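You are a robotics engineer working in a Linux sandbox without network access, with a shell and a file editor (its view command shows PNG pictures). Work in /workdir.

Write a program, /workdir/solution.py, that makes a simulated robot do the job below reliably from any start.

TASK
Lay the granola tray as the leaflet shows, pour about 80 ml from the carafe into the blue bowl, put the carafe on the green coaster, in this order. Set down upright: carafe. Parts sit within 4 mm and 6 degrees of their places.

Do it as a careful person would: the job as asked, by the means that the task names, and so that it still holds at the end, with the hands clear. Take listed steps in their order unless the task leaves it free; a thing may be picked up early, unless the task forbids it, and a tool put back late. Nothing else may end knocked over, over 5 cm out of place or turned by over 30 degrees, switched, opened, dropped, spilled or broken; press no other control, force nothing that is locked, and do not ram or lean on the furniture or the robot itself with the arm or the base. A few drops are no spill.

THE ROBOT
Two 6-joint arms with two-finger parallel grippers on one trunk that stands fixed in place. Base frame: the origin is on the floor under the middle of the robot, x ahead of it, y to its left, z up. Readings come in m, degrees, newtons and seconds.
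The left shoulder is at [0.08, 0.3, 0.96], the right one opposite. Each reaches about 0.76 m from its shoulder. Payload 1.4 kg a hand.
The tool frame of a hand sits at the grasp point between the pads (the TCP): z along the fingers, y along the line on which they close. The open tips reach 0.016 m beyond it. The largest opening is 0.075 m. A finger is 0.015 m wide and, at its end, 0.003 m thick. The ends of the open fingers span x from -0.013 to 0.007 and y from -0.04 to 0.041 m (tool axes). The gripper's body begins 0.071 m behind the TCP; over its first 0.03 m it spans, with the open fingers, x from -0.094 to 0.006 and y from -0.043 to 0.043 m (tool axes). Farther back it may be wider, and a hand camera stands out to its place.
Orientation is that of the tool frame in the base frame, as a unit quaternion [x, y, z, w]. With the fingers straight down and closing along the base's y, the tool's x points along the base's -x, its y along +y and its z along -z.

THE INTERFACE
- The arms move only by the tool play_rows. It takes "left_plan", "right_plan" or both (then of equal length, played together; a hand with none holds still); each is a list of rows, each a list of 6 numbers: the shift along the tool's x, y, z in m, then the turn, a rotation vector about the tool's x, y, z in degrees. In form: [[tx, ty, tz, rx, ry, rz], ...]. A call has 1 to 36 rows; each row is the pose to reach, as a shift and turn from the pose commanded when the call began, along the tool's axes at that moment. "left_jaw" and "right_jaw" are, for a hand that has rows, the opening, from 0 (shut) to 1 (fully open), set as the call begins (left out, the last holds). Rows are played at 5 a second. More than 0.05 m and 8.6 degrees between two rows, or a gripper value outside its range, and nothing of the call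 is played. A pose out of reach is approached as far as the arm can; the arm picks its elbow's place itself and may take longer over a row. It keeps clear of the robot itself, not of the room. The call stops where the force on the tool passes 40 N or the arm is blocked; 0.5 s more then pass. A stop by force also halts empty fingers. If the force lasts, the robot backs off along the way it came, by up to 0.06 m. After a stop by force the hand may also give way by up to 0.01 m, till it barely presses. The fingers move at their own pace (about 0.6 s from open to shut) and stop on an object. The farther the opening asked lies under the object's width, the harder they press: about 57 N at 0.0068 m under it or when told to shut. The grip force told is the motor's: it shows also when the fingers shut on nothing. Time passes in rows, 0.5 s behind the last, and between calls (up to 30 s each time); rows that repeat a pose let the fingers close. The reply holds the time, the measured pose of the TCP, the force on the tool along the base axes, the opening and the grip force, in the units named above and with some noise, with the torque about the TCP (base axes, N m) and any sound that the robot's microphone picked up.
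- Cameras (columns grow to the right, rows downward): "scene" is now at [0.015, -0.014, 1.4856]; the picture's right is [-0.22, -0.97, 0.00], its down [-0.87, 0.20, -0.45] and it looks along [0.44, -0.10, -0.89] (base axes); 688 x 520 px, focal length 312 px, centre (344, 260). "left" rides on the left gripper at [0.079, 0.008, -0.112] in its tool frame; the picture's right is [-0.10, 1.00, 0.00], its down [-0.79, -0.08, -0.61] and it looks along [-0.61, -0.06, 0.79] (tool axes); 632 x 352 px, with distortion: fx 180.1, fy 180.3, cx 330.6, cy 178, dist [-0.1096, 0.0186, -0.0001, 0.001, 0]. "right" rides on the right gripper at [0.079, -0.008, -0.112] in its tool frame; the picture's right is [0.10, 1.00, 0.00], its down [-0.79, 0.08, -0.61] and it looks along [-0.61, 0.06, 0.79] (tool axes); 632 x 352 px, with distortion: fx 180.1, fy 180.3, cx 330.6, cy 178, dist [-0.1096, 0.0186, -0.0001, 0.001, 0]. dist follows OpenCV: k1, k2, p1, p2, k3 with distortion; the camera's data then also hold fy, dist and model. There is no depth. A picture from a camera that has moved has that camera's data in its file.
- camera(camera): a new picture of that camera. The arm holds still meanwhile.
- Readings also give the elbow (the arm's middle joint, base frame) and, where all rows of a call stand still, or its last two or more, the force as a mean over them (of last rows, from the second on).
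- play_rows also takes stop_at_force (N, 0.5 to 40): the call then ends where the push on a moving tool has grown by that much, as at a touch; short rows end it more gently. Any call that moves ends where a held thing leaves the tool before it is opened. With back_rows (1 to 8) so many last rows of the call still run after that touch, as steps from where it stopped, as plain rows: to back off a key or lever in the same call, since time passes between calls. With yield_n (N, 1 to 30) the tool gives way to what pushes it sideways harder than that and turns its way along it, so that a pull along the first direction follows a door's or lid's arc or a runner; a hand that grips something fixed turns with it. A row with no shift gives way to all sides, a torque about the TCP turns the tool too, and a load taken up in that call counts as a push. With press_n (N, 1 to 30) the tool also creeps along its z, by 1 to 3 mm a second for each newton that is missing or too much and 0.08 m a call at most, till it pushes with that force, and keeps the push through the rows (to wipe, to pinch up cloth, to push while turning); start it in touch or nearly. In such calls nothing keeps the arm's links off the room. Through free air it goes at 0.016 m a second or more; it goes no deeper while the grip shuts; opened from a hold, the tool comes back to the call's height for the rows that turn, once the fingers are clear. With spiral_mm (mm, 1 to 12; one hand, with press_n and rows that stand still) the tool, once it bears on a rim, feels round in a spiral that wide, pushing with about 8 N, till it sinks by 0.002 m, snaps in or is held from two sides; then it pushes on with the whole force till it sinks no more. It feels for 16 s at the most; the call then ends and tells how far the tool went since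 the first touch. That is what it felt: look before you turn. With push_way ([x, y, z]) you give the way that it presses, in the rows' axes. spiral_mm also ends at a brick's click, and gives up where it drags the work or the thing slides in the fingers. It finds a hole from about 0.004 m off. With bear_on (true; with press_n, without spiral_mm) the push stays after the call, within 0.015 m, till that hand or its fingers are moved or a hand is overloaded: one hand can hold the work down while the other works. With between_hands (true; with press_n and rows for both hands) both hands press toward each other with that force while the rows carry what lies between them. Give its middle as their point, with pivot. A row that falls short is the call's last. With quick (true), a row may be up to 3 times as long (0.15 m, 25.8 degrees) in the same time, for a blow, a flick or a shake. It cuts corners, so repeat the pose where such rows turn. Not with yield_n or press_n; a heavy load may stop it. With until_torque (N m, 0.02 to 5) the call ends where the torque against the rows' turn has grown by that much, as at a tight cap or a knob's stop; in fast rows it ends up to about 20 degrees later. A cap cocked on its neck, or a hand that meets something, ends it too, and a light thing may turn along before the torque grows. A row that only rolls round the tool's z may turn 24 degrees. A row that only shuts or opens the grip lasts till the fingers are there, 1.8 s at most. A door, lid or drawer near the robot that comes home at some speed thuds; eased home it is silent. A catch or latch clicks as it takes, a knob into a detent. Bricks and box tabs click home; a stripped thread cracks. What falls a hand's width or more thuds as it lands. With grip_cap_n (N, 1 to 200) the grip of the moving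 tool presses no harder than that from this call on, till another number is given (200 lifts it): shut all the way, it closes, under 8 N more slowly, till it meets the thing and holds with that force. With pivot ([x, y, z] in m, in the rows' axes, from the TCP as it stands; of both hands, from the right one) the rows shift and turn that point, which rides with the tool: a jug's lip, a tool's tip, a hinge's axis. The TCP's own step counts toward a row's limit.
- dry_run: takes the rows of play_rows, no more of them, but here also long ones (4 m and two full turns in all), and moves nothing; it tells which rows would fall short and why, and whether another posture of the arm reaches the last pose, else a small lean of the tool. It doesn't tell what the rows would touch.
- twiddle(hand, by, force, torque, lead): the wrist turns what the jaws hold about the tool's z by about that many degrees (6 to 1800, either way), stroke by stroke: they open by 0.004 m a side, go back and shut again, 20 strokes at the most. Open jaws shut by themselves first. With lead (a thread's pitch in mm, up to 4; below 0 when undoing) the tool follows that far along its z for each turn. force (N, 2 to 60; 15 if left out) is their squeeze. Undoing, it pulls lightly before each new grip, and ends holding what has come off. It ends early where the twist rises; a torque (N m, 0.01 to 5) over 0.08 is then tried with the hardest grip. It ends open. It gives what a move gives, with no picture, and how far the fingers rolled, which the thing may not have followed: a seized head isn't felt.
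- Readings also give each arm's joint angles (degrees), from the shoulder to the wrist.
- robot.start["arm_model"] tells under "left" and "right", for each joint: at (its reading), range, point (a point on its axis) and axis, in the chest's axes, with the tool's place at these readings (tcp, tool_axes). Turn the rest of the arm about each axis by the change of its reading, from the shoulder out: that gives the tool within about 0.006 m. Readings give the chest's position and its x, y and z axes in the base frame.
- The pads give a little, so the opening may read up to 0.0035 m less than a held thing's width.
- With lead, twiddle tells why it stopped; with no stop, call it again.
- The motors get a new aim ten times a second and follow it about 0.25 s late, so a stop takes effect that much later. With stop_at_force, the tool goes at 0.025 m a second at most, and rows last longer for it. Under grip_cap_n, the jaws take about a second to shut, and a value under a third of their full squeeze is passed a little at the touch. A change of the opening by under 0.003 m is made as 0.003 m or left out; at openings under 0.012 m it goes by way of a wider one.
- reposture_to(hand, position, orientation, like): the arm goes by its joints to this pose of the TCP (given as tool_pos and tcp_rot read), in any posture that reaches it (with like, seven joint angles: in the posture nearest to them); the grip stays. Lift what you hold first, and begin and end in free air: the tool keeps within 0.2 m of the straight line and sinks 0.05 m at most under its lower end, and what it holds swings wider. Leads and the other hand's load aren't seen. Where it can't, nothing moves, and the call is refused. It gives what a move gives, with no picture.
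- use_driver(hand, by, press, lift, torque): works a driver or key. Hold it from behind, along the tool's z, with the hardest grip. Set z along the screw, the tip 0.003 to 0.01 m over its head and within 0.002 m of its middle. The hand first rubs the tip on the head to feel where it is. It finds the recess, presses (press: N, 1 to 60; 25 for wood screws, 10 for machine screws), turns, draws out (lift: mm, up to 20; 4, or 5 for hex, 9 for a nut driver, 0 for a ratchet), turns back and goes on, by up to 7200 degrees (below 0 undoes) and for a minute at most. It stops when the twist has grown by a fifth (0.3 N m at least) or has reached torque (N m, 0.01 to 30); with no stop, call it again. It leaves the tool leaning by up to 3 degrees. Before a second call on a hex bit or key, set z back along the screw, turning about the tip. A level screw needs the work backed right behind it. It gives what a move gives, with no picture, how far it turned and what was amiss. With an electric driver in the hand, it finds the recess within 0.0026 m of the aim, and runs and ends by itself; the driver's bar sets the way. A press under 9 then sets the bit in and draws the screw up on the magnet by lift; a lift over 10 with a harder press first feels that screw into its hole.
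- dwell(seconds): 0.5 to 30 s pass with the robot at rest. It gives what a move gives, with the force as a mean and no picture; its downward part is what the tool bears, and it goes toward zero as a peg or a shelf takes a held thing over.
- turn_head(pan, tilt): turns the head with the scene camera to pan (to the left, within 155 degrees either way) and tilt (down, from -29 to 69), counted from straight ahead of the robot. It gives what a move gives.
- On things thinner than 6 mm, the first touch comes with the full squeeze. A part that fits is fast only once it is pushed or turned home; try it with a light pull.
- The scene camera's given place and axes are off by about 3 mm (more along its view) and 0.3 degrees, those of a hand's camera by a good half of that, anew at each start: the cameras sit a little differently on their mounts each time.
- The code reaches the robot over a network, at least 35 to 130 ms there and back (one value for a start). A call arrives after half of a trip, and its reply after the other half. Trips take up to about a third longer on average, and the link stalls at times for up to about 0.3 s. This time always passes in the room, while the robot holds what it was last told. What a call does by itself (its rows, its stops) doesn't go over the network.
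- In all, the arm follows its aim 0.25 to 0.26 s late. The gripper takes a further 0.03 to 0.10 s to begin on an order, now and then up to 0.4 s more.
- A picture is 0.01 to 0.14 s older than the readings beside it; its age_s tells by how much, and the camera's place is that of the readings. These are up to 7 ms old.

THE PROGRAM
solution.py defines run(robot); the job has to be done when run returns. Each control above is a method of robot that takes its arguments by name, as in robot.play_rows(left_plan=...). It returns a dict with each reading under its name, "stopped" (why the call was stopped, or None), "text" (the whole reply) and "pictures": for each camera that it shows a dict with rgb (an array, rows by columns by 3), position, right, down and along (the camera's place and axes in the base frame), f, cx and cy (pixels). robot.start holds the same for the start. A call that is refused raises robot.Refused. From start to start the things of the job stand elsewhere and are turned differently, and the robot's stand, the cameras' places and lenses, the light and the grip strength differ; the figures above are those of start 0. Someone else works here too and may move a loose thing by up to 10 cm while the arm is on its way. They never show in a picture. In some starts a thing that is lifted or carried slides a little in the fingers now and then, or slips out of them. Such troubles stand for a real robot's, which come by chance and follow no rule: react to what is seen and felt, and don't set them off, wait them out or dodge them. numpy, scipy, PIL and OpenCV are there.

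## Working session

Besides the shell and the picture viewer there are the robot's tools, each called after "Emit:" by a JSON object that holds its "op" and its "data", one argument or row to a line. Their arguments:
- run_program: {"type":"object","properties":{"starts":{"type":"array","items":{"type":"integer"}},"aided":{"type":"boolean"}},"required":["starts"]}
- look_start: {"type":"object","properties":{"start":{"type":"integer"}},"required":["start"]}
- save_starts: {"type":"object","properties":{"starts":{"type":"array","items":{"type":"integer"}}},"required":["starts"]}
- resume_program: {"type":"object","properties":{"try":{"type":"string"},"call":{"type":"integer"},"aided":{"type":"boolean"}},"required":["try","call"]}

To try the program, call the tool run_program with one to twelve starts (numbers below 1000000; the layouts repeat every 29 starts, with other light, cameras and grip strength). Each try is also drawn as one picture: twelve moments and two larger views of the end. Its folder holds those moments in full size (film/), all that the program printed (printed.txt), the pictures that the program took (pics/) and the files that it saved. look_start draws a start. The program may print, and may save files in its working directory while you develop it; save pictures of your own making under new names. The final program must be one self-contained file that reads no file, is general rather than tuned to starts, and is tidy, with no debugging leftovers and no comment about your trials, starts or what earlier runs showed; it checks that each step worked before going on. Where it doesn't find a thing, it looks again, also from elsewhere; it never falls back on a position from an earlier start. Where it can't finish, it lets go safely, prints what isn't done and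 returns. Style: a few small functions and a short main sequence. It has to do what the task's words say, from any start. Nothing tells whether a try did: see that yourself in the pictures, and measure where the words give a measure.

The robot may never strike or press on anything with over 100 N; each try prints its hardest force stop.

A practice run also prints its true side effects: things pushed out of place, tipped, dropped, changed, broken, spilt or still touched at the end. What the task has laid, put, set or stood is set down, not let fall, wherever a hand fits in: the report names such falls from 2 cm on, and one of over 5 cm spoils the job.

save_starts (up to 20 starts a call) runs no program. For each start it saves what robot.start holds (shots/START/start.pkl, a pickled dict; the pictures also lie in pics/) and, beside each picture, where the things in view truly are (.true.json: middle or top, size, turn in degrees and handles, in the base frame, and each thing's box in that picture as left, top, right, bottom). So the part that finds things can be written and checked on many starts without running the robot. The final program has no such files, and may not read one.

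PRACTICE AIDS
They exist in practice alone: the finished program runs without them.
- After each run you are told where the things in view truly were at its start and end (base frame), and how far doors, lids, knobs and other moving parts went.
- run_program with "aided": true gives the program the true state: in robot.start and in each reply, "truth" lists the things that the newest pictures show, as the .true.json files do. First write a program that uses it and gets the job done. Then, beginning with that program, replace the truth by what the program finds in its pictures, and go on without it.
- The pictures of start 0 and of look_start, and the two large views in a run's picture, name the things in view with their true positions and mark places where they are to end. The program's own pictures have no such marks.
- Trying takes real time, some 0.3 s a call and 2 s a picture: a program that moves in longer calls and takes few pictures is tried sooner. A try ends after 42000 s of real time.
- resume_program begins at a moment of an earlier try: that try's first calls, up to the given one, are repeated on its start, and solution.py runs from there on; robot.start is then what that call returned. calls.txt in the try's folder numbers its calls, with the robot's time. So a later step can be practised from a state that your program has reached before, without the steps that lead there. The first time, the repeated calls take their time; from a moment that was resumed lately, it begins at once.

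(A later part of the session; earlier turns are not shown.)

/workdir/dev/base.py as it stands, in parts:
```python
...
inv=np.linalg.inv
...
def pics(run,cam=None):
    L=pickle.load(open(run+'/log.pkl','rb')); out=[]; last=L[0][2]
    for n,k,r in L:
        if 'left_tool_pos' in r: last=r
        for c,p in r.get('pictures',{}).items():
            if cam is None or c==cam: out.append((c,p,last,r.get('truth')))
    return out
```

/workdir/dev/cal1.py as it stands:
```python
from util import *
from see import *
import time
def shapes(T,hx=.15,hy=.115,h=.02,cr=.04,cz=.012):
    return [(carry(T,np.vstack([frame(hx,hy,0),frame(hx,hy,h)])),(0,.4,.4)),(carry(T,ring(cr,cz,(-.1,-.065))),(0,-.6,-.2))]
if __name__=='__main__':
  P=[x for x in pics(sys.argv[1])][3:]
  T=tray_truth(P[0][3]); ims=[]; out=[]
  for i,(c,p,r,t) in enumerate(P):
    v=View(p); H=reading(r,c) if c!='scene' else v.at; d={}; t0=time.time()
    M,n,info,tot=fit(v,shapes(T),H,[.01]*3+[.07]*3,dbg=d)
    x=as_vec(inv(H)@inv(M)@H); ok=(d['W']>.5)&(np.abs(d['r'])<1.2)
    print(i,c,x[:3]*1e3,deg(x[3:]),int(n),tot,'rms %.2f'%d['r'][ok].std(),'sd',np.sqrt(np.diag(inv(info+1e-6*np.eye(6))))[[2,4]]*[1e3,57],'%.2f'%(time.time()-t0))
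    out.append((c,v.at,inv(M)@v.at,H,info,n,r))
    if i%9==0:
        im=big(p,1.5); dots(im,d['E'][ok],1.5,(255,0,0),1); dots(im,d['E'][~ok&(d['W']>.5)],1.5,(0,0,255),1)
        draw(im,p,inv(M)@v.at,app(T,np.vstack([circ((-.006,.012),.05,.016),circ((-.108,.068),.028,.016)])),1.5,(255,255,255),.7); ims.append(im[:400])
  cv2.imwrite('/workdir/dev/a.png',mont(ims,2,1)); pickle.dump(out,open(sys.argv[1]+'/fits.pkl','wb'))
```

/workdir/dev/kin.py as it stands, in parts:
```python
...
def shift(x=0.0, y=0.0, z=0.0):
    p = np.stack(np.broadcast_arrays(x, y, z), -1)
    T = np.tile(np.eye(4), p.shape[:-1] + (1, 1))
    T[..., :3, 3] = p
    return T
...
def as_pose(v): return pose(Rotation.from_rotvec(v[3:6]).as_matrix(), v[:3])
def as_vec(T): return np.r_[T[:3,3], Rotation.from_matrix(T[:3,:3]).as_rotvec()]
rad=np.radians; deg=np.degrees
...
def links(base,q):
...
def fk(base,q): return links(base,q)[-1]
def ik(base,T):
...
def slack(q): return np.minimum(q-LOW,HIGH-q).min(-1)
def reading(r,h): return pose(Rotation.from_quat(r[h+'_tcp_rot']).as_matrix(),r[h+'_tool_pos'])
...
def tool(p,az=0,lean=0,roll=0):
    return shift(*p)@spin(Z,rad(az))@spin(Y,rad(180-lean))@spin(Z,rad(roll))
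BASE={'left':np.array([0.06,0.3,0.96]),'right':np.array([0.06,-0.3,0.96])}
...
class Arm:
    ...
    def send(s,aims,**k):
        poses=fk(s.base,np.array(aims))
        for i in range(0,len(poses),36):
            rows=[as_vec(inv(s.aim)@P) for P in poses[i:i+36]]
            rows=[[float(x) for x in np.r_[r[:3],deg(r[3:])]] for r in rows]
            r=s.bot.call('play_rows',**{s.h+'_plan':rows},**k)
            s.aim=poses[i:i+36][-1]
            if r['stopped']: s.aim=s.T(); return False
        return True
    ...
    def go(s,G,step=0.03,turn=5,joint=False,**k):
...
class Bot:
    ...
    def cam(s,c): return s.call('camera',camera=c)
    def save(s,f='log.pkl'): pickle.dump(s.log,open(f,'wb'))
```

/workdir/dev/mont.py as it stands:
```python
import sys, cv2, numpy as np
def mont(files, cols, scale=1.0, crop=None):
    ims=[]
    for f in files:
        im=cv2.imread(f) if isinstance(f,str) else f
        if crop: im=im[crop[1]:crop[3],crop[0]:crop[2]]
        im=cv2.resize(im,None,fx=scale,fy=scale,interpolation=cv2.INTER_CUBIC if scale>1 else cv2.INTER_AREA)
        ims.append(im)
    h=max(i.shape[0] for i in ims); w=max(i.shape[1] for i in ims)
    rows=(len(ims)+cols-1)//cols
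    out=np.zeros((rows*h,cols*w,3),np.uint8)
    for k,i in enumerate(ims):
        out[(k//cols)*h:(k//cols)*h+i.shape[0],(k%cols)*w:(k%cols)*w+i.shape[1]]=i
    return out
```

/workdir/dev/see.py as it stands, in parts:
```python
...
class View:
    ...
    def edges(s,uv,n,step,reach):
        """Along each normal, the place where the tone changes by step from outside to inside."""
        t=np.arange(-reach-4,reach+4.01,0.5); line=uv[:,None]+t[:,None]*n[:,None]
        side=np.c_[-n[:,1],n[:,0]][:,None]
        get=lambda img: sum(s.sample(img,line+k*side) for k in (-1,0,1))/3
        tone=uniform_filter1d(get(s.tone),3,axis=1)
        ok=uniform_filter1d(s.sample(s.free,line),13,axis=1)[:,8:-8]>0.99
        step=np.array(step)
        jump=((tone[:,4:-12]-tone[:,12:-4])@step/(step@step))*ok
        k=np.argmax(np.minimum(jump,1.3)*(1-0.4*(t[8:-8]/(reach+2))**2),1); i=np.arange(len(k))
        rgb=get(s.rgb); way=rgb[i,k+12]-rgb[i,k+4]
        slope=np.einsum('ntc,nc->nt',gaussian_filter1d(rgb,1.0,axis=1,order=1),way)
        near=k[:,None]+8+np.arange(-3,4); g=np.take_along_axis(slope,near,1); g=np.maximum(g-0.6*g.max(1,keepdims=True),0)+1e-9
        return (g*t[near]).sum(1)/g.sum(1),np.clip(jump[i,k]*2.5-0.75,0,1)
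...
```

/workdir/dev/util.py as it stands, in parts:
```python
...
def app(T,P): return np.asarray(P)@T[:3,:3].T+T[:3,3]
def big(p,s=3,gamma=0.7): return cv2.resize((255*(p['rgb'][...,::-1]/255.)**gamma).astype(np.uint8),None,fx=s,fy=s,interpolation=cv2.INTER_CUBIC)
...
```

View /workdir/dev/a.png

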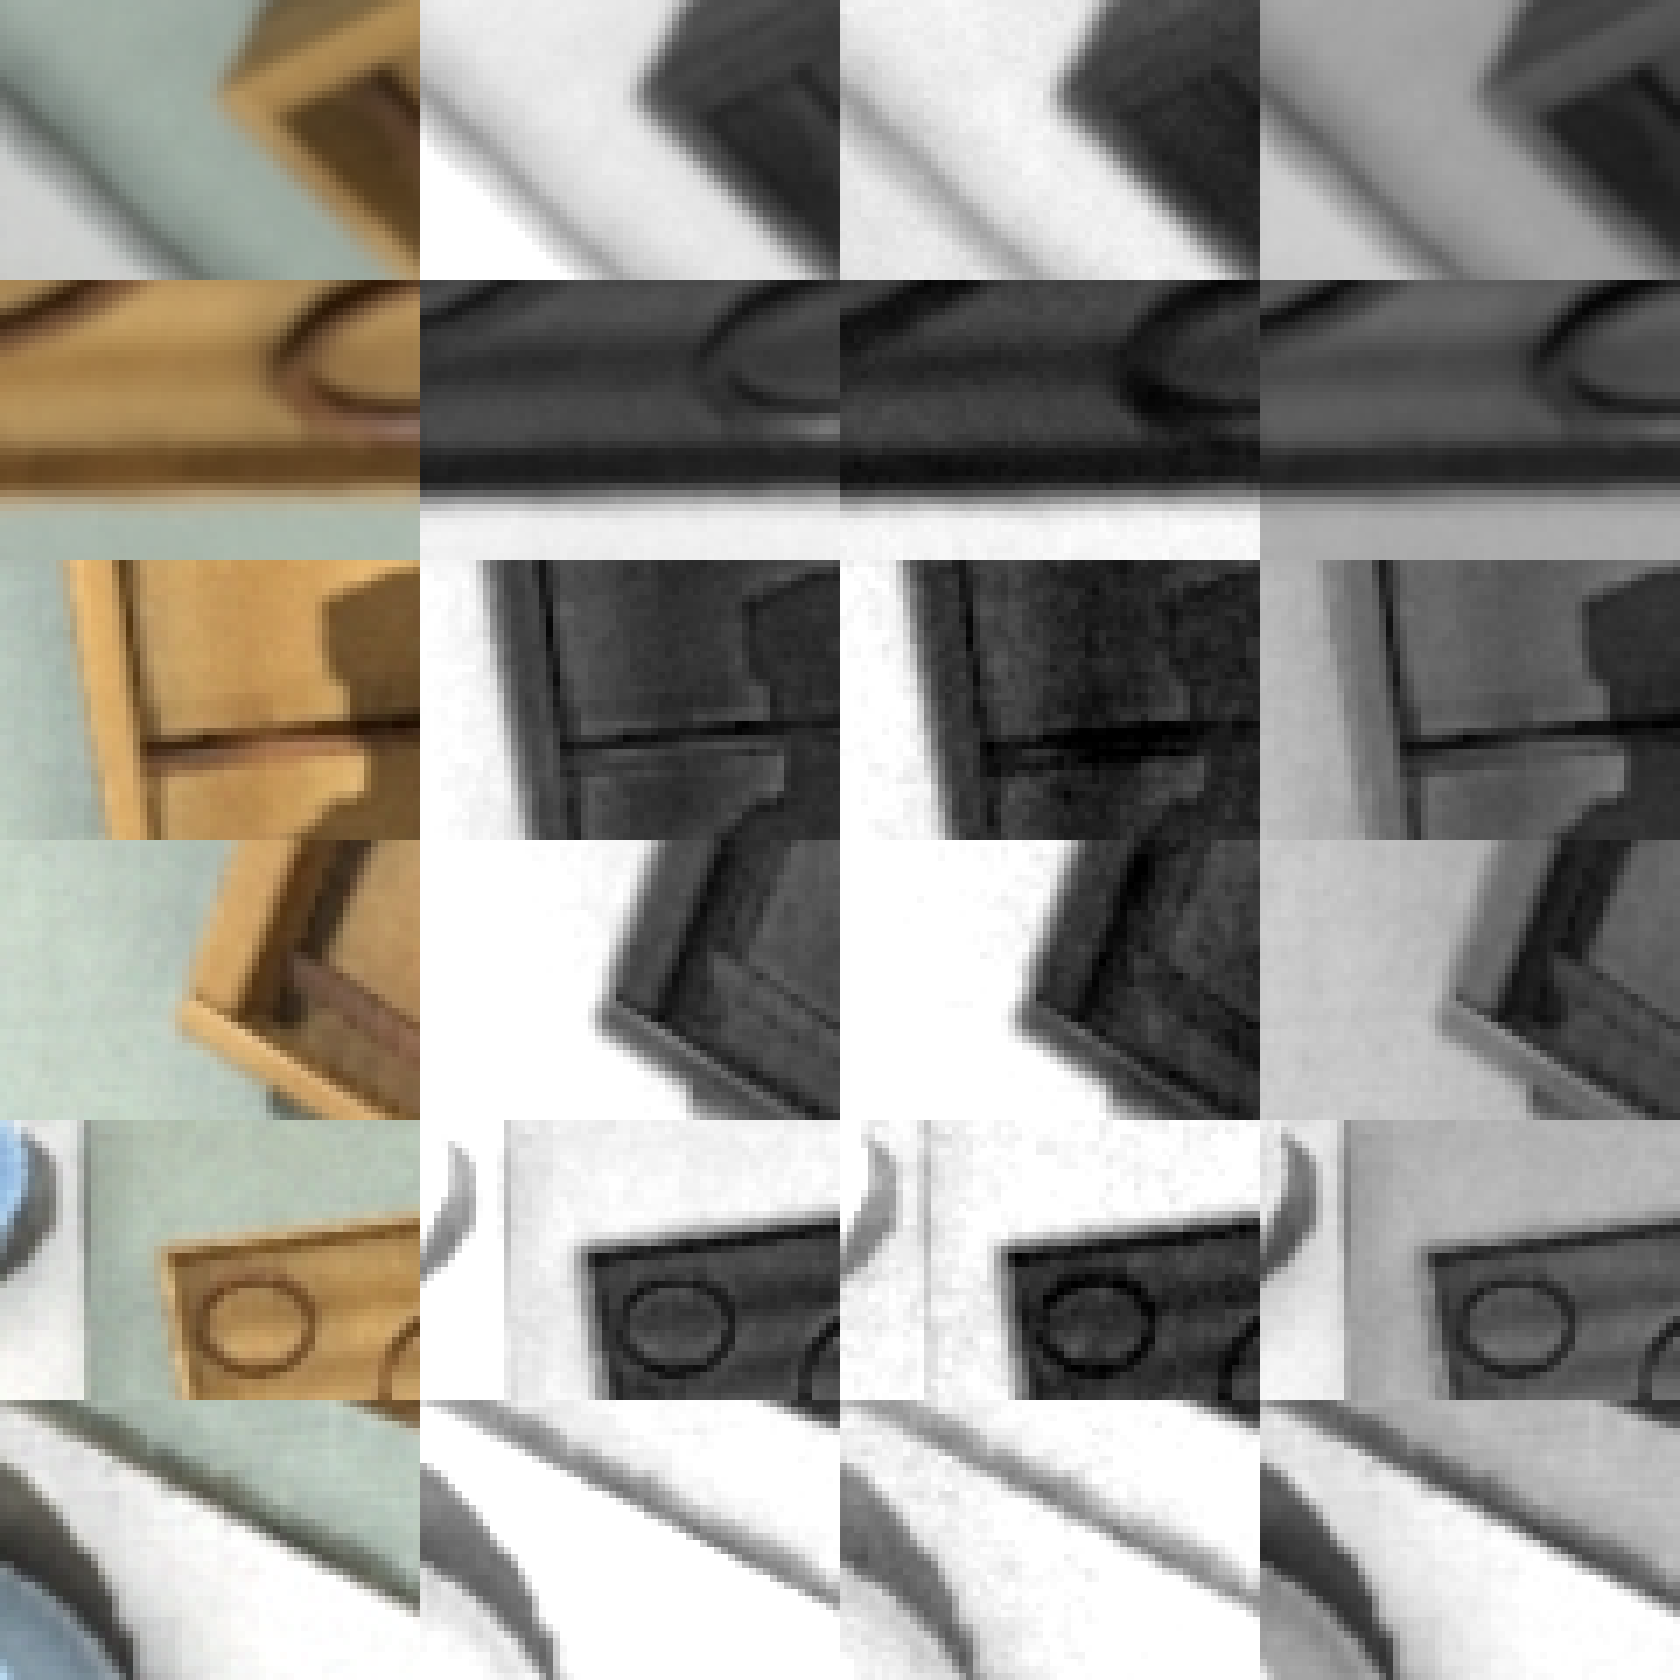

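```bash
cd /workdir/dev; python3 - <<'E'
s=open('see.py').read()
s=s.replace("""rgb=get(s.rgb); way=rgb[i,k+12]-rgb[i,k+4]
""","""rgb=get(s.rgb); inner,outer=rgb[i,k+4]+1,rgb[i,k+12]+1
        way=outer-inner*((outer*inner).sum(1)/(inner*inner).sum(1))[:,None] if step[0]==0 else outer-inner
""")
open('see.py','w').write(s)
E
python3 cal1.py ../runs/006_start4 | awk 'NR%3==1'
cat > cal2.py <<'E'
from util import *
from scipy.optimize import least_squares
def torque(base,q,load=0.0):
    F=links(base,q); ax=[F[0][:3,2],F[1][:3,1],F[2][:3,1],F[3][:3,1],F[4][:3,0],F[5][:3,2]]
    m=[(1,1.5,[0,0,.13]),(2,1.0,[0,0,.13]),(3,.45,[0,0,.05]),(4,.4,[0,0,.02]),(5,.75,[0.01,0,.07]),(6,load,[0,0,0])]
    return np.array([sum(np.cross(app(F[k],c)-F[j][:3,3],[0,0,-9.81*w])@ax[j] for k,w,c in m if k>=j) for j in range(6)])
if __name__=='__main__':
  F=pickle.load(open(sys.argv[1]+'/fits.pkl','rb'))
  for h in BASE:
    print(h); rows=[]
    for c,C0,C,H,info,n,r in F:
        if c!=h or np.sqrt(np.diag(inv(info)))[3:].max()>rad(0.6): continue
        q=ik(BASE[h],H); qt=ik(BASE[h],C@inv(C0)@H); rows.append(np.r_[deg(q),deg(qt-q),torque(BASE[h],q)[1:]])
    rows=np.array(rows); print(rows[np.argsort(rows[:,15])])
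E
python3 cal2.py ../runs/006_start4
```

```text
0 scene [  3.13   5.47 -10.86] [ 0.23  0.02 -0.08] 125 130 rms 0.25 sd [5.85 1.13] 0.03
3 left [-8.94  2.3  -3.43] [-3.36  0.26  0.26] 192 287 rms 0.31 sd [0.46 0.26] 0.03
6 left [  2.2  -12.57  -3.48] [ 0.07 -3.86  1.97] 187 216 rms 0.36 sd [0.26 0.18] 0.03
9 left [  5.88 -13.62 -10.72] [ 1.79 -3.99 -0.07] 212 267 rms 0.28 sd [0.38 0.13] 0.03
12 left [ 3.88 -6.17 -6.87] [ 0.79 -4.36  0.88] 169 201 rms 0.33 sd [0.35 0.29] 0.03
15 left [  6.38  -7.19 -10.51] [ 2.19 -3.45 -2.06] 184 213 rms 0.27 sd [1.36 0.22] 0.03
18 left [-9.07 -6.65 -5.79] [-2.77 -2.78  0.28] 182 210 rms 0.30 sd [0.52 0.25] 0.03
21 scene [ 1.42  4.51 -8.94] [ 0.14  0.15 -0.08] 96 130 rms 0.29 sd [9.82 1.7 ] 0.03
24 left [ -6.09  -9.89 -11.72] [-1.32 -3.28 -1.64] 123 175 rms 0.35 sd [1.06 0.51] 0.03
27 right [-0.12  2.96 -1.72] [1.28 1.68 1.76] 146 193 rms 0.24 sd [1.56 0.95] 0.03
30 right [-3.44  4.84 -8.83] [0.88 2.59 1.57] 167 260 rms 0.39 sd [0.34 0.19] 0.03
33 right [ 5.16  1.33 -4.39] [-1.08 -2.79  1.43] 177 194 rms 0.36 sd [0.46 0.35] 0.03
36 right [ 0.08  3.92 -5.34] [-0.72 -2.2   1.54] 200 218 rms 0.32 sd [0.33 0.27] 0.03
39 scene [  1.4    3.63 -11.9 ] [0.12 0.17 0.01] 105 130 rms 0.27 sd [6.73 1.59] 0.03
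42 right [ 3.9   4.5  -3.39] [ 2.17 -0.78  1.4 ] 209 285 rms 0.40 sd [0.73 0.37] 0.04
45 right [ 4.47  1.   -3.02] [ 0.55 -2.54  1.62] 123 149 rms 0.39 sd [4.42 0.68] 0.03
48 right [ 6.48  0.07 -7.98] [1.21 0.03 1.76] 132 208 rms 0.49 sd [1.56 0.56] 0.03
left
[[ -35.36   44.18   79.28   20.72   23.49  -16.55   -1.6    -4.2     7.1    -7.44   -2.05   -0.92   11.83    5.8     0.87   -0.21    0.04]
 [ -34.76   44.6    73.85   32.53   28.09   83.07   -1.06   -3.58    5.18   -5.     -0.74   -0.81   11.91    5.84    0.77   -0.19   -0.03]
 [ -33.54   50.03   80.71    9.85   16.97  -73.69   -1.51   -3.83    6.59   -6.61   -2.54   -0.63   12.29    5.66    1.     -0.19    0.05]
 [ -41.98   54.07   48.75   46.34    4.74  -57.12   -2.02   -6.28   11.24   -9.37   -3.05   -0.94   13.04    6.04    0.81   -0.09    0.03]
 [ -39.85   70.37   31.64   48.19    6.56  -19.98   -0.92  -10.33   20.33  -14.47   -1.25   -0.36   14.13    5.99    0.76   -0.08    0.02]
 [ -50.11   51.92   59.06   64.7     7.43    8.19   -1.69   -4.12    7.14   -7.13   -1.54   -1.78   12.05    5.24    0.05   -0.07    0.01]
 [ -50.17   41.77   78.13   33.59   -0.98  -74.38   -2.24   -2.91    4.62   -5.22   -3.35   -1.21   11.51    5.75    0.72   -0.05    0.03]
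 [ -44.09   42.23   63.17   49.8     6.47   39.34   -1.37   -4.43    6.96   -6.58   -1.05   -1.36   11.68    5.87    0.64   -0.02   -0.01]
 [ -52.29   41.3    85.19   41.34    7.4    90.53   -1.21   -2.77    4.46   -5.23   -0.56   -1.34   10.88    5.18    0.35   -0.     -0.02]
 [ -41.09   29.77  100.92   23.38  -11.54 -110.3    -2.39   -3.16    4.39   -4.7    -3.03   -1.18    9.7     5.41    0.74    0.05    0.03]
 [ -53.6    38.33   69.91   51.82   -2.69   64.88   -1.15   -3.56    5.2    -5.29   -0.34   -1.15   11.11    5.75    0.53    0.09   -0.02]
 [ -51.67   15.72  108.46   26.85   -4.27   59.46   -1.73   -3.63    3.64   -3.95   -0.99   -1.42    8.01    5.67    0.76    0.09   -0.03]
 [ -53.35   51.97   61.91   34.04  -17.45  -42.87   -2.4    -3.63    6.69   -6.74   -2.77   -0.77   12.79    5.98    0.82    0.11    0.01]
 [ -60.74   30.19  104.7     9.46   -8.92   93.47   -1.76   -2.48    3.55   -4.52   -1.61   -1.42    9.78    5.43    0.95    0.13   -0.04]
 [ -47.81   49.57   65.     35.71  -11.8    86.95   -1.01   -4.63    8.01   -7.3    -0.37   -1.31   12.52    5.94    0.8     0.17   -0.04]
 [ -49.87   58.17   38.35   59.39  -25.53  -71.59   -2.42   -5.76   10.8    -8.3    -2.96   -1.24   13.18    5.83    0.64    0.18    0.02]
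 [ -54.54   27.9    88.54   44.08  -21.8   -22.65   -2.64   -3.19    4.04   -4.18   -2.54   -2.18    9.63    5.58    0.47    0.18   -0.01]
 [ -61.     42.92   64.02   57.96  -31.22  -89.72   -2.6    -1.88    2.77   -2.78   -2.77   -2.69   11.53    5.64    0.42    0.24    0.02]
 [ -48.59   37.13   73.11   58.27  -31.33  -63.97   -2.51   -2.73    4.22   -3.99   -2.78   -2.77   10.71    5.49    0.29    0.25   -0.  ]
 [ -60.52   57.38   42.62   59.66  -28.2     4.36   -1.95   -3.82    6.4    -5.41   -1.85   -1.85   12.98    5.7     0.48    0.27   -0.03]
 [ -65.74   31.49   96.28   22.88  -29.47   43.39   -2.69   -2.11    3.27   -4.06   -2.35   -1.7    10.01    5.49    0.71    0.29   -0.05]]
right
[[  36.06   43.25   81.13   30.54   28.84  -21.23    0.33   -1.37    1.39   -0.63    0.6     1.59   11.42    5.5     0.6    -0.28    0.04]
 [  46.42    8.56  120.92   20.8    34.14   70.33    2.5    -0.76    1.03   -0.39    3.74    3.6     6.77    5.48    0.76   -0.24   -0.02]
 [  18.68   40.45   75.87   46.16   10.33  -31.26    1.79   -1.53    0.95    0.56    3.52    2.73   11.15    5.54    0.43   -0.14    0.02]
 [  18.58   10.7   126.88    7.94   22.6    78.19    2.21   -1.53    1.74   -1.45    3.55    2.68    6.86    5.26    0.91   -0.13   -0.04]
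 [  30.28   13.18  127.27    5.76   20.36   84.95    1.53   -0.94    0.29    0.22    3.      2.56    7.07    5.1     0.9    -0.11   -0.04]
 [  32.55   51.84   63.15   58.84    2.91  -36.13    0.46   -2.38    2.3    -0.43    2.06    2.42   12.05    5.25    0.12   -0.07    0.01]
 [  24.95   17.31  121.33   21.22   -5.54 -100.93    1.59   -2.69    2.61   -1.31    2.97    3.15    7.45    4.88    0.58   -0.01    0.03]
 [  21.53   25.12   94.71   47.12    8.02   81.09    2.01   -1.63    1.67   -1.16    3.1     3.17    9.06    5.39    0.36   -0.01   -0.01]
 [  35.12   29.42   95.92   54.41   -0.77  -14.42    1.2    -2.32    2.6    -1.52    1.95    2.6     9.05    4.8    -0.06   -0.01   -0.  ]
 [   8.7    40.15   77.78   49.28    2.16   83.16    1.01   -1.61    1.84   -1.38    1.82    2.52   11.01    5.43    0.36    0.05   -0.02]
 [  26.73   36.28   88.51   31.15   -9.94  -41.69    0.41   -1.41    0.67    0.81    2.3     1.78   10.62    5.51    0.62    0.05    0.01]
 [  25.62   23.53  112.03   10.5    -6.43   43.23    1.55   -1.89    2.6    -2.18    2.99    2.73    8.77    5.32    0.87    0.1    -0.03]
 [  27.86   -1.28  126.19   28.2   -20.29  -49.63    0.41   -2.62    2.11   -0.77    1.83    2.23    5.38    5.58    0.69    0.14    0.01]
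 [  30.68   49.26   70.82   43.07  -13.78   11.49    0.67   -0.75   -0.53    1.68    0.97    1.5    11.98    5.43    0.4     0.15   -0.02]
 [   4.55   21.74  127.32   -5.27  -26.91   68.89    0.91   -1.85    1.76   -1.33    1.96    2.48    7.78    4.58    0.9     0.27   -0.05]
 [  18.2    23.38  103.05   40.61  -23.31   44.47    0.19   -2.05    1.76   -0.85    0.74    1.86    8.56    5.13    0.3     0.28   -0.03]]
```

```bash
cd /workdir/dev; cat > cal3.py <<'E'
from util import *
from cal2 import torque
from scipy.optimize import least_squares
def model(base,q,tau,x,mode):
    dq=x[:6].copy()
    if 'c' in mode: dq=dq+x[15:21]*tau/np.array([1,10,5,1,1,1])
    if 'b' in mode: dq=dq+x[21:27]*np.tanh(tau/0.05)
    if 'g' in mode: dq=dq+x[27:33]*(q-rad([0,35,85,40,0,0]))
    T=fk(base,q+dq)
    if 't' in mode: T=shift(*x[6:9])@T
    if 'm' in mode: T=T@as_pose(x[9:15])
    return T
for run in sys.argv[1:]:
  F=pickle.load(open(run+'/fits.pkl','rb'))
  for h in BASE:
    D=[(ik(BASE[h],H),C@inv(C0)@H,np.linalg.cholesky(inv(inv(info+np.eye(6))+np.diag([3e-4]*3+[1e-3]*3)**2)).T) for c,C0,C,H,info,n,r in F if c==h]
    taus=[torque(BASE[h],d[0]) for d in D]
    for mode in ['','t','m','tm','tmc','tmb','tmg']:
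        err=lambda x:[as_vec(inv(model(BASE[h],q,t,x,mode))@Ht) for (q,Ht,L),t in zip(D,taus)]
        f=lambda x:np.r_[np.concatenate([d[2]@e for d,e in zip(D,err(x))]),x/np.r_[[.05]*6,[.01]*6,[.01]*3,[.03]*18]]
        s=least_squares(f,np.zeros(33),loss='soft_l1'); E=np.array(err(s.x))*([1e3]*3+[57.3]*3); x=s.x
        print(h,mode,'cost %.0f'%s.cost,'med',np.median(np.abs(E),0),'\n     dq',deg(x[:6]),'t',x[6:9]*1e3,'m',x[9:12]*1e3,deg(x[12:15]),deg(x[15:][np.abs(x[15:])>1e-7]))
E
python3 cal3.py ../runs/006_start4
```

```text
left  cost 386 med [2.56 1.4  1.84 0.32 0.98 0.41] 
     dq [-1.52 -2.88  4.17 -4.51 -1.29 -1.16] t [0. 0. 0.] m [0. 0. 0.] [0. 0. 0.] []
left t cost 183 med [1.51 1.11 0.71 0.19 0.77 0.33] 
     dq [-0.75  0.52  0.02 -4.08 -1.36 -0.47] t [-16.15   5.51   6.09] m [0. 0. 0.] [0. 0. 0.] []
left m cost 270 med [1.62 2.01 1.11 0.52 0.34 0.45] 
     dq [-1.48 -0.94  2.42 -4.2  -1.38 -1.21] t [ 0. -0. -0.] m [ 0.76 -0.41 -8.89] [-0.18 -1.03 -0.04] []
left tm cost 123 med [1.29 0.57 0.71 0.2  0.3  0.38] 
     dq [-0.7   0.62 -0.29 -3.66 -1.3  -0.44] t [-14.37   4.65   3.24] m [ 0.59 -0.53 -2.98] [-0.04 -0.69 -0.02] []
left tmc cost 108 med [0.92 0.63 0.73 0.2  0.21 0.24] 
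     dq [-0.59 -0.65  1.16 -3.18 -1.2  -0.34] t [-13.06   1.96  -1.89] m [ 1.   -0.67 -5.16] [-0.   -0.78 -0.01] [ 0.58 -1.08 -0.16 -0.75  7.33]
left tmb cost 110 med [1.16 0.62 0.57 0.19 0.21 0.21] 
     dq [-0.69  0.46 -0.15 -3.9  -1.3  -0.4 ] t [-14.54   4.62   4.76] m [ 1.59 -0.48 -2.04] [ 0.   -0.83 -0.01] [ 0.16 -0.05  0.15  0.01  0.65]
left tmg cost 104 med [0.74 0.72 0.68 0.16 0.2  0.23] 
     dq [-1.1   0.98 -0.78 -3.55 -1.2  -0.38] t [-14.62   4.91   2.1 ] m [ 1.08 -0.87 -5.25] [-0.06 -0.78 -0.01] [-0.54  0.4   0.42  0.45  0.16 -0.23]
right  cost 262 med [2.44 1.44 2.05 0.37 0.77 0.24] 
     dq [ 0.98 -1.37  1.2  -0.64  1.99  2.51] t [0. 0. 0.] m [0. 0. 0.] [0. 0. 0.] []
right t cost 251 med [1.95 1.48 1.39 0.32 0.74 0.24] 
     dq [ 0.98 -1.01  0.78 -0.73  1.97  2.5 ] t [-2.5  -1.32  0.06] m [0. 0. 0.] [0. 0. 0.] []
right m cost 172 med [1.31 1.51 1.75 0.34 0.58 0.21] 
     dq [ 0.76 -0.91  0.86 -0.64  1.95  2.06] t [-0.  0.  0.] m [ 3.2   1.66 -2.48] [-0.19 -0.31  0.06] []
right tm cost 155 med [1.44 1.02 1.2  0.23 0.5  0.17] 
     dq [ 0.33 -0.91  0.45 -0.53  2.05  1.71] t [-4.01  2.36 -1.64] m [ 3.34  2.21 -1.93] [-0.2  -0.2   0.05] []
right tmc cost 153 med [1.39 0.89 1.17 0.24 0.45 0.23] 
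     dq [ 0.36 -1.23  0.45 -0.42  2.04  1.75] t [-3.3   2.48 -3.4 ] m [ 3.17  2.32 -3.04] [-0.16 -0.22  0.05] [ 0.17  0.09 -0.1  -0.39  2.02]
right tmb cost 153 med [1.39 1.01 1.21 0.23 0.44 0.21] 
     dq [ 0.33 -0.67  0.33 -0.54  2.05  1.74] t [-4.1   2.37 -1.55] m [ 3.6   2.17 -1.8 ] [-0.2  -0.24  0.05] [-0.24  0.12  0.01 -0.01  0.25]
right tmg cost 152 med [1.28 0.89 1.1  0.22 0.45 0.22] 
     dq [ 0.28 -1.3   0.96 -0.66  2.06  1.77] t [-2.33  2.91 -3.24] m [ 3.3   2.33 -2.92] [-0.16 -0.17  0.05] [ 0.19  0.08 -0.1   0.04  0.19 -0.11]
```

```bash
cd /workdir/dev; cat > fric2.py <<'E'
from util import *
from cal2 import torque
for run in sys.argv[1:]:
  L=pickle.load(open(run+'/log.pkl','rb')); s=L[0][2]
  for h in BASE:
    cmd=reading(s,h); qp=ik(BASE[h],cmd); D=[]; cp=qp; FF=[]
    for n,k,r in L[1:]:
        if n=='play_rows' and h+'_plan' in k:
            row=np.array(k[h+'_plan'][-1]); cmd=cmd@as_pose(np.r_[row[:3],rad(row[3:])])
            q=ik(BASE[h],reading(r,h)); qc=ik(BASE[h],cmd)
            D.append([deg(q-qp),deg(q-qc),torque(BASE[h],q),deg(qc-cp),[len(k[h+'_plan'])]*6]); qp=q; cp=qc
            F=links(BASE[h],q); ax=np.array([F[0][:3,2],F[1][:3,1],F[2][:3,1],F[3][:3,1],F[4][:3,0],F[5][:3,2]])
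            FF.append(np.cross(ax,F[6][:3,3]-np.array([f[:3,3] for f in F[:6]]))@r[h+'_ft_force']+ax@r[h+'_torque'])
    D=np.array(D); FF=np.array(FF)
    for j in range(6):
        dq,e,t,dc,n=D[:,:,j].T; out=f'{h} J{j} kp {np.polyfit(rad(e),FF[:,j],1)} '
        for name,m in [('big+',(dq>3)),('big-',(dq<-3)),('sm+',(dq>.12)&(n<4)),('sm-',(dq<-.12)&(n<4)),('stuck',(abs(dq)<.12)&(n<4))]:
            if m.sum(): out+=f'| {name} {m.sum()} {e[m].mean():.2f}±{e[m].std():.2f} '
        print(out)
        if j in (1,2,3) and h=='right': print(np.c_[dq,e,t,dc][n<4][:14].T)
E
python3 fric2.py ../runs/006_start4
```

```text
left J0 kp [29.48  0.13] | big+ 11 -0.30±0.20 | big- 9 0.25±0.17 | sm+ 3 -0.28±0.05 | sm- 1 0.30±0.00 | stuck 21 -0.03±0.38 
left J1 kp [-8.34  0.34] | big+ 11 -1.61±0.42 | big- 11 1.62±0.43 | sm+ 4 -1.51±0.19 | sm- 6 1.44±0.45 | stuck 15 0.10±1.78 
left J2 kp [52.5  -0.21] | big+ 11 -0.64±0.44 | big- 14 1.31±0.64 | sm+ 4 -0.83±0.32 | sm- 13 1.20±0.71 | stuck 8 1.07±0.73 
left J3 kp [-14.78   0.27] | big+ 13 -0.84±0.44 | big- 13 0.87±0.30 | sm+ 8 -1.14±0.31 | sm- 11 0.81±0.16 | stuck 6 0.11±1.15 
left J4 kp [ 1.83 -0.03] | big+ 10 -0.91±0.19 | big- 10 1.07±0.23 | sm+ 6 -0.64±0.15 | sm- 7 0.84±0.18 | stuck 12 0.10±0.84 
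left J5 kp [2.96 0.03] | big+ 13 -0.96±0.35 | big- 12 1.01±0.24 | sm+ 10 -0.66±0.09 | sm- 9 0.63±0.11 | stuck 6 0.16±0.68 
right J0 kp [22.01 -0.01] | big+ 12 -0.27±0.14 | big- 12 0.18±0.22 | sm+ 4 -0.29±0.16 | sm- 8 0.23±0.13 | stuck 14 0.13±0.36 
right J1 kp [-9.57  0.28] | big+ 11 -1.25±0.20 | big- 13 1.52±0.25 | sm+ 7 -1.08±0.30 | sm- 10 1.49±0.23 | stuck 9 1.25±0.96 
[[-2.85  0.87  1.63  0.06 -1.06 -0.04  0.18  0.68  0.04 -0.28 -0.22 -0.21 -0.07  1.03]
 [ 1.02 -0.71 -1.19  1.77  1.57  1.53 -1.43 -0.89 -1.44  1.78  1.63  1.38  1.43 -0.68]
 [ 8.67  6.86 10.54 10.54  8.84  8.83 12.05  7.45 11.01  9.06 10.62  7.81  7.07  5.38]
 [-3.87  2.9   1.42 -2.9  -0.71 -0.   -0.    2.9   0.    0.   -2.9   0.   -0.    2.9 ]]
right J2 kp [59.08  0.05] | big+ 13 -1.08±0.25 | big- 13 0.98±0.40 | sm+ 8 -0.89±0.30 | sm- 13 0.86±0.28 | stuck 5 0.30±1.15 
[[-10.73  -0.25  -3.14  -0.54   1.71  -0.05  -0.62  -0.01  -0.06   0.43   0.58   0.14   0.19  -0.16]
 [  0.63   0.92   1.19   0.66  -0.7    1.25   0.96   1.25   1.21  -0.97  -0.86  -0.93  -1.26   1.15]
 [  5.18   5.26   5.21   5.21   5.22   5.22   5.25   4.88   5.43   5.39   5.51   4.81   5.1    5.58]
 [-11.36  -2.    -2.95  -0.     1.38  -2.     0.    -2.    -0.    -0.     2.     0.     0.    -0.04]]
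right J3 kp [-26.12   0.18] | big+ 16 -0.82±0.26 | big- 12 1.28±0.35 | sm+ 9 -0.71±0.26 | sm- 13 1.02±0.31 | stuck 4 0.72±1.00 
[[12.89  0.54  3.52  0.64 -1.47  0.26  0.44 -0.4   0.02 -0.5  -0.44 -0.41 -0.32 -0.29]
 [-0.94 -0.66 -0.99 -0.35  0.69 -1.15 -0.65  0.68 -1.    0.69  0.98  1.4   1.68  0.84]
 [-0.05  0.91  0.   -0.    0.25  0.24  0.12  0.58  0.36  0.36  0.62  0.03  0.9   0.69]
 [13.83  2.1   3.26 -0.   -1.13  2.1  -0.    0.   -0.    0.   -0.   -2.1  -0.   -2.1 ]]
right J4 kp [ 3.03 -0.01] | big+ 10 -1.12±0.28 | big- 11 0.88±0.21 | sm+ 5 -0.93±0.23 | sm- 8 0.76±0.18 | stuck 13 0.09±0.76 
right J5 kp [2.97 0.03] | big+ 13 -1.07±0.35 | big- 12 0.94±0.26 | sm+ 12 -0.61±0.14 | sm- 11 0.61±0.17 | stuck 3 -0.10±0.52 
```

```bash
cd /workdir; python3 - <<'E'
s=open('dev/kin.py').read()
s=s.replace("""        poses=fk(s.base,np.array(aims))
""","""        fine=[]; at=ik(s.base,s.aim)
        for q in aims:
            d=as_vec(inv(fk(s.base,at))@fk(s.base,q)); n=int(max(norm(d[:3])/0.042,deg(norm(d[3:]))/7.5))+1
            fine+=list(np.linspace(at,q,n+1)[1:]); at=q
        poses=fk(s.base,np.array(fine))
""")
open('dev/kin.py','w').write(s)
E
cat > solution.py <<'E'
import sys,os; sys.path.insert(0,'/workdir/dev')
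from kin import *
def run(robot):
    b=Bot(robot); L,R=b.arm['left'],b.arm['right']
    def see(A,*p,up=True):
        G=tool(*p); print(slack(ik(A.base,G)))
        if up: A.go(shift(z=0.06)@G,joint=True)
        A.go(G); b.cam(A.h)
    try:
        # start 10: tray (.49,-.02) bowl (.50,.28) spoon (.39,-.43,-81) pot (.49,-.34) carafe (.53,-.49)
        for A in (L,R): A.go(shift(z=0.06)@A.T())
        see(L,[0.50,0.28,0.84],0,0); see(L,[0.53,0.28,0.85],0,20); see(L,[0.58,0.28,0.84],0,0)
        L.go(tool([0.50,0.30,0.90],0,30),joint=True)
        see(L,[0.47,0.30,0.85],0,50); see(L,[0.46,0.29,0.835],0,60,up=False)
        L.go(tool([0.45,0.32,0.88],0,20),joint=True)
        see(L,[0.43,0.32,0.785],0,0);see(L,[0.40,0.32,0.785],0,0,up=False); see(L,[0.37,0.32,0.79],0,25,up=False)
        L.go(tool([0.40,0.30,0.92],0,10),joint=True); L.go(tool([0.45,0.12,0.92],-20,10),joint=True)
        see(L,[0.50,0.02,0.80],-25,35); see(L,[0.53,0.0,0.80],-25,45,up=False); see(L,[0.58,0.04,0.81],-20,45,up=False)
        L.go(tool([0.45,0.10,0.95],-25,30),joint=True)
        see(R,[0.45,-0.42,0.82],-10,0); see(R,[0.38,-0.42,0.80],0,30); see(R,[0.35,-0.42,0.805],0,50,up=False)
        R.go(tool([0.42,-0.40,0.90],-10,30),joint=True)
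        see(R,[0.46,-0.34,0.83],-5,50); see(R,[0.48,-0.47,0.84],-20,55); see(R,[0.49,-0.475,0.84],-20,65,up=False); see(R,[0.46,-0.46,0.83],-20,40,up=False)
        R.go(tool([0.42,-0.40,0.95],-10,30),joint=True)
        # hands looking at each other
        L.go(tool([0.36,0.10,0.96],-40,50),joint=True)
        for roll in (0,-60,60):
            R.go(tool([0.42,-0.06,0.93],33,0,roll),joint=True); b.cam('left'); b.cam('scene')
    finally: b.save()
E
```

```text
(no output)
```

Emit:
{"op": "run_program", "data": {
  "starts": [10],
  "aided": true
}}

```text
start 10: the program ran to its end; ended at 78 s after 65 calls; force stops 0; side effects: none; picture: runs/007_start10/film.png
truly, at the start (base frame, m): blue bowl middle [0.502, 0.279, 0.768], turned -90.0 degrees; breakfast spoon middle [0.388, -0.433, 0.754], turned -81.0 degrees; syrup pot middle [0.49, -0.345, 0.766], turned -171.0 degrees; large granola cluster middle [0.366, 0.393, 0.755], turned -90.0 degrees; large granola cluster middle [0.347, 0.323, 0.755], turned -40.0 degrees; large granola cluster middle [0.368, 0.253, 0.755], turned 10.0 degrees; bamboo granola tray middle [0.487, -0.023, 0.75], turned -86.0 degrees; carafe middle [0.528, -0.486, 0.8], turned -171.0 degrees; green coaster top [0.415, 0.072, 0.752], turned 94.0 degrees; breakfast parts tray middle [0.442, 0.324, 0.745], turned -90.0 degrees; breakfast fittings tray middle [0.462, -0.421, 0.745], turned -171.0 degrees; breakfast leaflet middle [0.739, 0.029, 0.873], turned -92.0 degrees
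truly, at the end (base frame, m): blue bowl middle [0.528, 0.279, 0.768], turned -90.0 degrees; breakfast spoon middle [0.388, -0.433, 0.754], turned -81.0 degrees; syrup pot middle [0.49, -0.345, 0.766], turned -171.0 degrees; large granola cluster middle [0.366, 0.393, 0.755], turned -90.0 degrees; large granola cluster middle [0.347, 0.323, 0.755], turned -40.0 degrees; large granola cluster middle [0.368, 0.253, 0.755], turned 10.0 degrees; bamboo granola tray middle [0.487, -0.023, 0.75], turned -86.0 degrees; carafe middle [0.528, -0.486, 0.8], turned -171.0 degrees; green coaster top [0.415, 0.072, 0.752], turned 94.0 degrees; breakfast parts tray middle [0.442, 0.324, 0.745], turned -90.0 degrees; breakfast leaflet middle [0.739, 0.029, 0.873], turned -92.0 degrees; breakfast fittings tray middle [0.462, -0.421, 0.745], turned -171.0 degrees
15  0.17] way [-1.  1. -1.  1. -1. -1.]
left mm [ 0.4 -2.  -5.7] qerr [-0.34 -0.88  2.73 -2.97 -0.36 -0.16] way [-1.  1. -1.  1. -1. -1.]
1.088618683181397
left mm [ 0.1 -0.2 -6.4] qerr [-0.12  0.25  1.35 -2.06 -0.21  0.45] way [-1.  1.  1. -1. -1. -1.]
left mm [ -0.8   2.6 -11.2] qerr [ 0.08  1.1   0.78 -1.54 -0.27  0.31] way [ 1.  1.  1. -1.  1. -1.]
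1.1091581277331632
left mm [ 2.7  2.3 -4.7] qerr [ 0.21  0.67  0.3  -1.38 -0.33  0.55] way [-1.  1.  1. -1. -1.  1.]
0.9502050224009939
left mm [7.2 2.4 1.4] qerr [ 0.42  0.28  0.1  -1.94 -0.31  0.44] way [ 1.  1. -1.  1.  1.  1.]
left mm [ 2.   0.6 -2.8] qerr [-0.11 -0.78  2.18 -2.84 -0.76  0.08] way [-1. -1.  1.  1.  1.  1.]
0.4598066205208884
right mm [-0.4 -1.  -2.9] qerr [-0.23 -0.02  0.68 -0.75 -0.13  0.21] way [-1.  1. -1. -1. -1. -1.]
right mm [-3.4  1.1 -5.3] qerr [ 0.02  0.44  0.64 -0.26  0.05  0.12] way [ 1.  1.  1. -1.  1. -1.]
0.4445093958470365
right mm [-0.5  1.1  0.9] qerr [ 0.12 -0.21 -0.04  0.34  0.01  0.22] way [-1. -1.  1. -1. -1. -1.]
right mm [-3.3  2.  -3.7] qerr [ 0.07  0.37  0.38  0.   -0.04 -0.  ] way [-1.  1.  1. -1. -1. -1.]
0.028252453795891697
right mm [-1.9  1.6  0.1] qerr [ 0.25 -0.62  0.2   0.78  0.4   0.12] way [-1. -1.  1. -1. -1. -1.]
right mm [ 0.7  0.3 -1.8] qerr [ 0.05  0.28  0.12 -0.38 -0.16 -0.41] way [ 1.  1. -1.  1.  1.  1.]
0.3475215950093191
right mm [-1.8 -1.1  0.1] qerr [-0.27 -0.24 -0.07  0.73 -0.26 -0.23] way [ 1. -1.  1. -1.  1.  1.]
right mm [-4.1 -1.2 -5.7] qerr [-0.3   0.53  0.16  0.49 -0.2  -0.18] way [ 1.  1.  1. -1.  1.  1.]
0.496344497026044
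right mm [-0.5 -0.2 -0.8] qerr [-0.06  0.01  0.32 -0.46  0.01  0.2 ] way [-1. -1. -1.  1. -1. -1.]
right mm [-6.3  1.5 -9. ] qerr [-0.17  0.58  0.63  0.35 -0.06  0.2 ] way [-1.  1.  1. -1. -1. -1.]
0.4028619616559257
right mm [-3.2  0.9 -5.5] qerr [-0.01  0.37  0.28  0.31  0.09 -0.13] way [-1.  1.  1. -1. -1.  1.]
0.6564611739675561
right mm [-1.8 -0.8 -3.3] qerr [-0.21  0.32  0.36 -0.48  0.01  0.25] way [ 1.  1. -1.  1.  1. -1.]
right mm [-0.9 -0.9  2.7] qerr [-0.11 -0.75  0.41 -0.3   0.16  0.09] way [ 1. -1. -1.  1. -1. -1.]
left mm [ 0.5  1.  -4.3] qerr [-0.19 -0.46  2.13 -2.9  -0.79  0.02] way [-1. -1.  1. -1.  1.  1.]
right mm [-2.4  0.5 -1.4] qerr [ 0.2  -0.98  2.11 -1.17 -0.11 -0.15] way [ 1.  1. -1.  1.  1.  1.]
right mm [ 1.2 -1.8 -4.7] qerr [-0.28  0.56  0.16 -0.26  0.06  0.29] way [ 1. -1.  1. -1.  1. -1.]
right mm [-0.5 -0.4 -7.3] qerr [ 0.13  0.53  0.75 -0.73  0.27 -0.63] way [-1. -1.  1. -1.  1.  1.]
```

```bash
cd /workdir/dev; head -16 ../runs/007_start10/printed.txt; python3 - <<'E'
from util import *
P=[x for x in pics('../runs/007_start10')][3:]
ims=[]
for i,(c,p,r,t) in enumerate(P):
    im=big(p,1,0.8)[::-1,::-1].copy() if c!='scene' else big(p,1,.8)[60:412,28:660].copy()
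    cv2.putText(im,str(i),(5,20),0,.7,(0,0,255),2); ims.append(im)
cv2.imwrite('a.png',mont(ims[:12],3,1)); cv2.imwrite('b.png',mont(ims[12:],3,1))
E
```

```text
left mm [-0.2  0.1  0.6] qerr [ 0.01 -0.17  0.08 -0.03  0.    0.02] way [ 0. -1. -1.  1.  0.  0.]
right mm [-3.3  0.   0.1] qerr [ 0.   -0.54  0.78 -0.02  0.    0.  ] way [ 0. -1. -1.  1.  0.  0.]
0.2703172045389124
left mm [-1.9  1.2 -1.7] qerr [ 0.15  0.5  -0.4   0.7   0.03  0.04] way [-1.  1. -1.  1.  1. -1.]
left mm [-2.6  0.3 -2.4] qerr [ 0.04 -0.24  1.07 -0.48  0.01 -0.08] way [-1.  1.  1. -1.  1. -1.]
0.7774236066030331
left mm [-1.   1.1 -2.4] qerr [ 0.19  0.22  0.13  0.07  0.14 -0.18] way [-1. -1.  1. -1. -1. -1.]
left mm [-5.   0.1 -6.4] qerr [-0.09  0.45  0.56  0.25 -0.18  0.05] way [-1.  1.  1. -1. -1.  1.]
-0.24853488548399255
left mm [-51.7   1.2 -26.9] qerr [-0.1  -4.25 10.61 -6.81 -0.02  0.13] way [ 1.  1. -1.  1.  1.  1.]
left mm [-26.6   0.1  -0.8] qerr [-0.07 -5.48  8.67 -7.32  0.08 -0.07] way [ 1.  1. -1. -1.  1. -1.]
left mm [ -7.7   0.1 -10.4] qerr [ 0.01 -0.61  3.23 -2.28  0.04  0.12] way [ 1. -1.  1. -1.  1.  1.]
0.40591039029631126
left mm [ 0.4 -0.2 -3.3] qerr [ 0.01  0.13  1.52 -2.73  0.06 -0.14] way [ 1. -1.  1. -1.  1. -1.]
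left mm [ -2.4  -0.6 -12.1] qerr [ 0.03  1.89  1.38 -3.18  0.28  0.02] way [ 1.  1.  1. -1.  1.  1.]
0.1911582739702138
```

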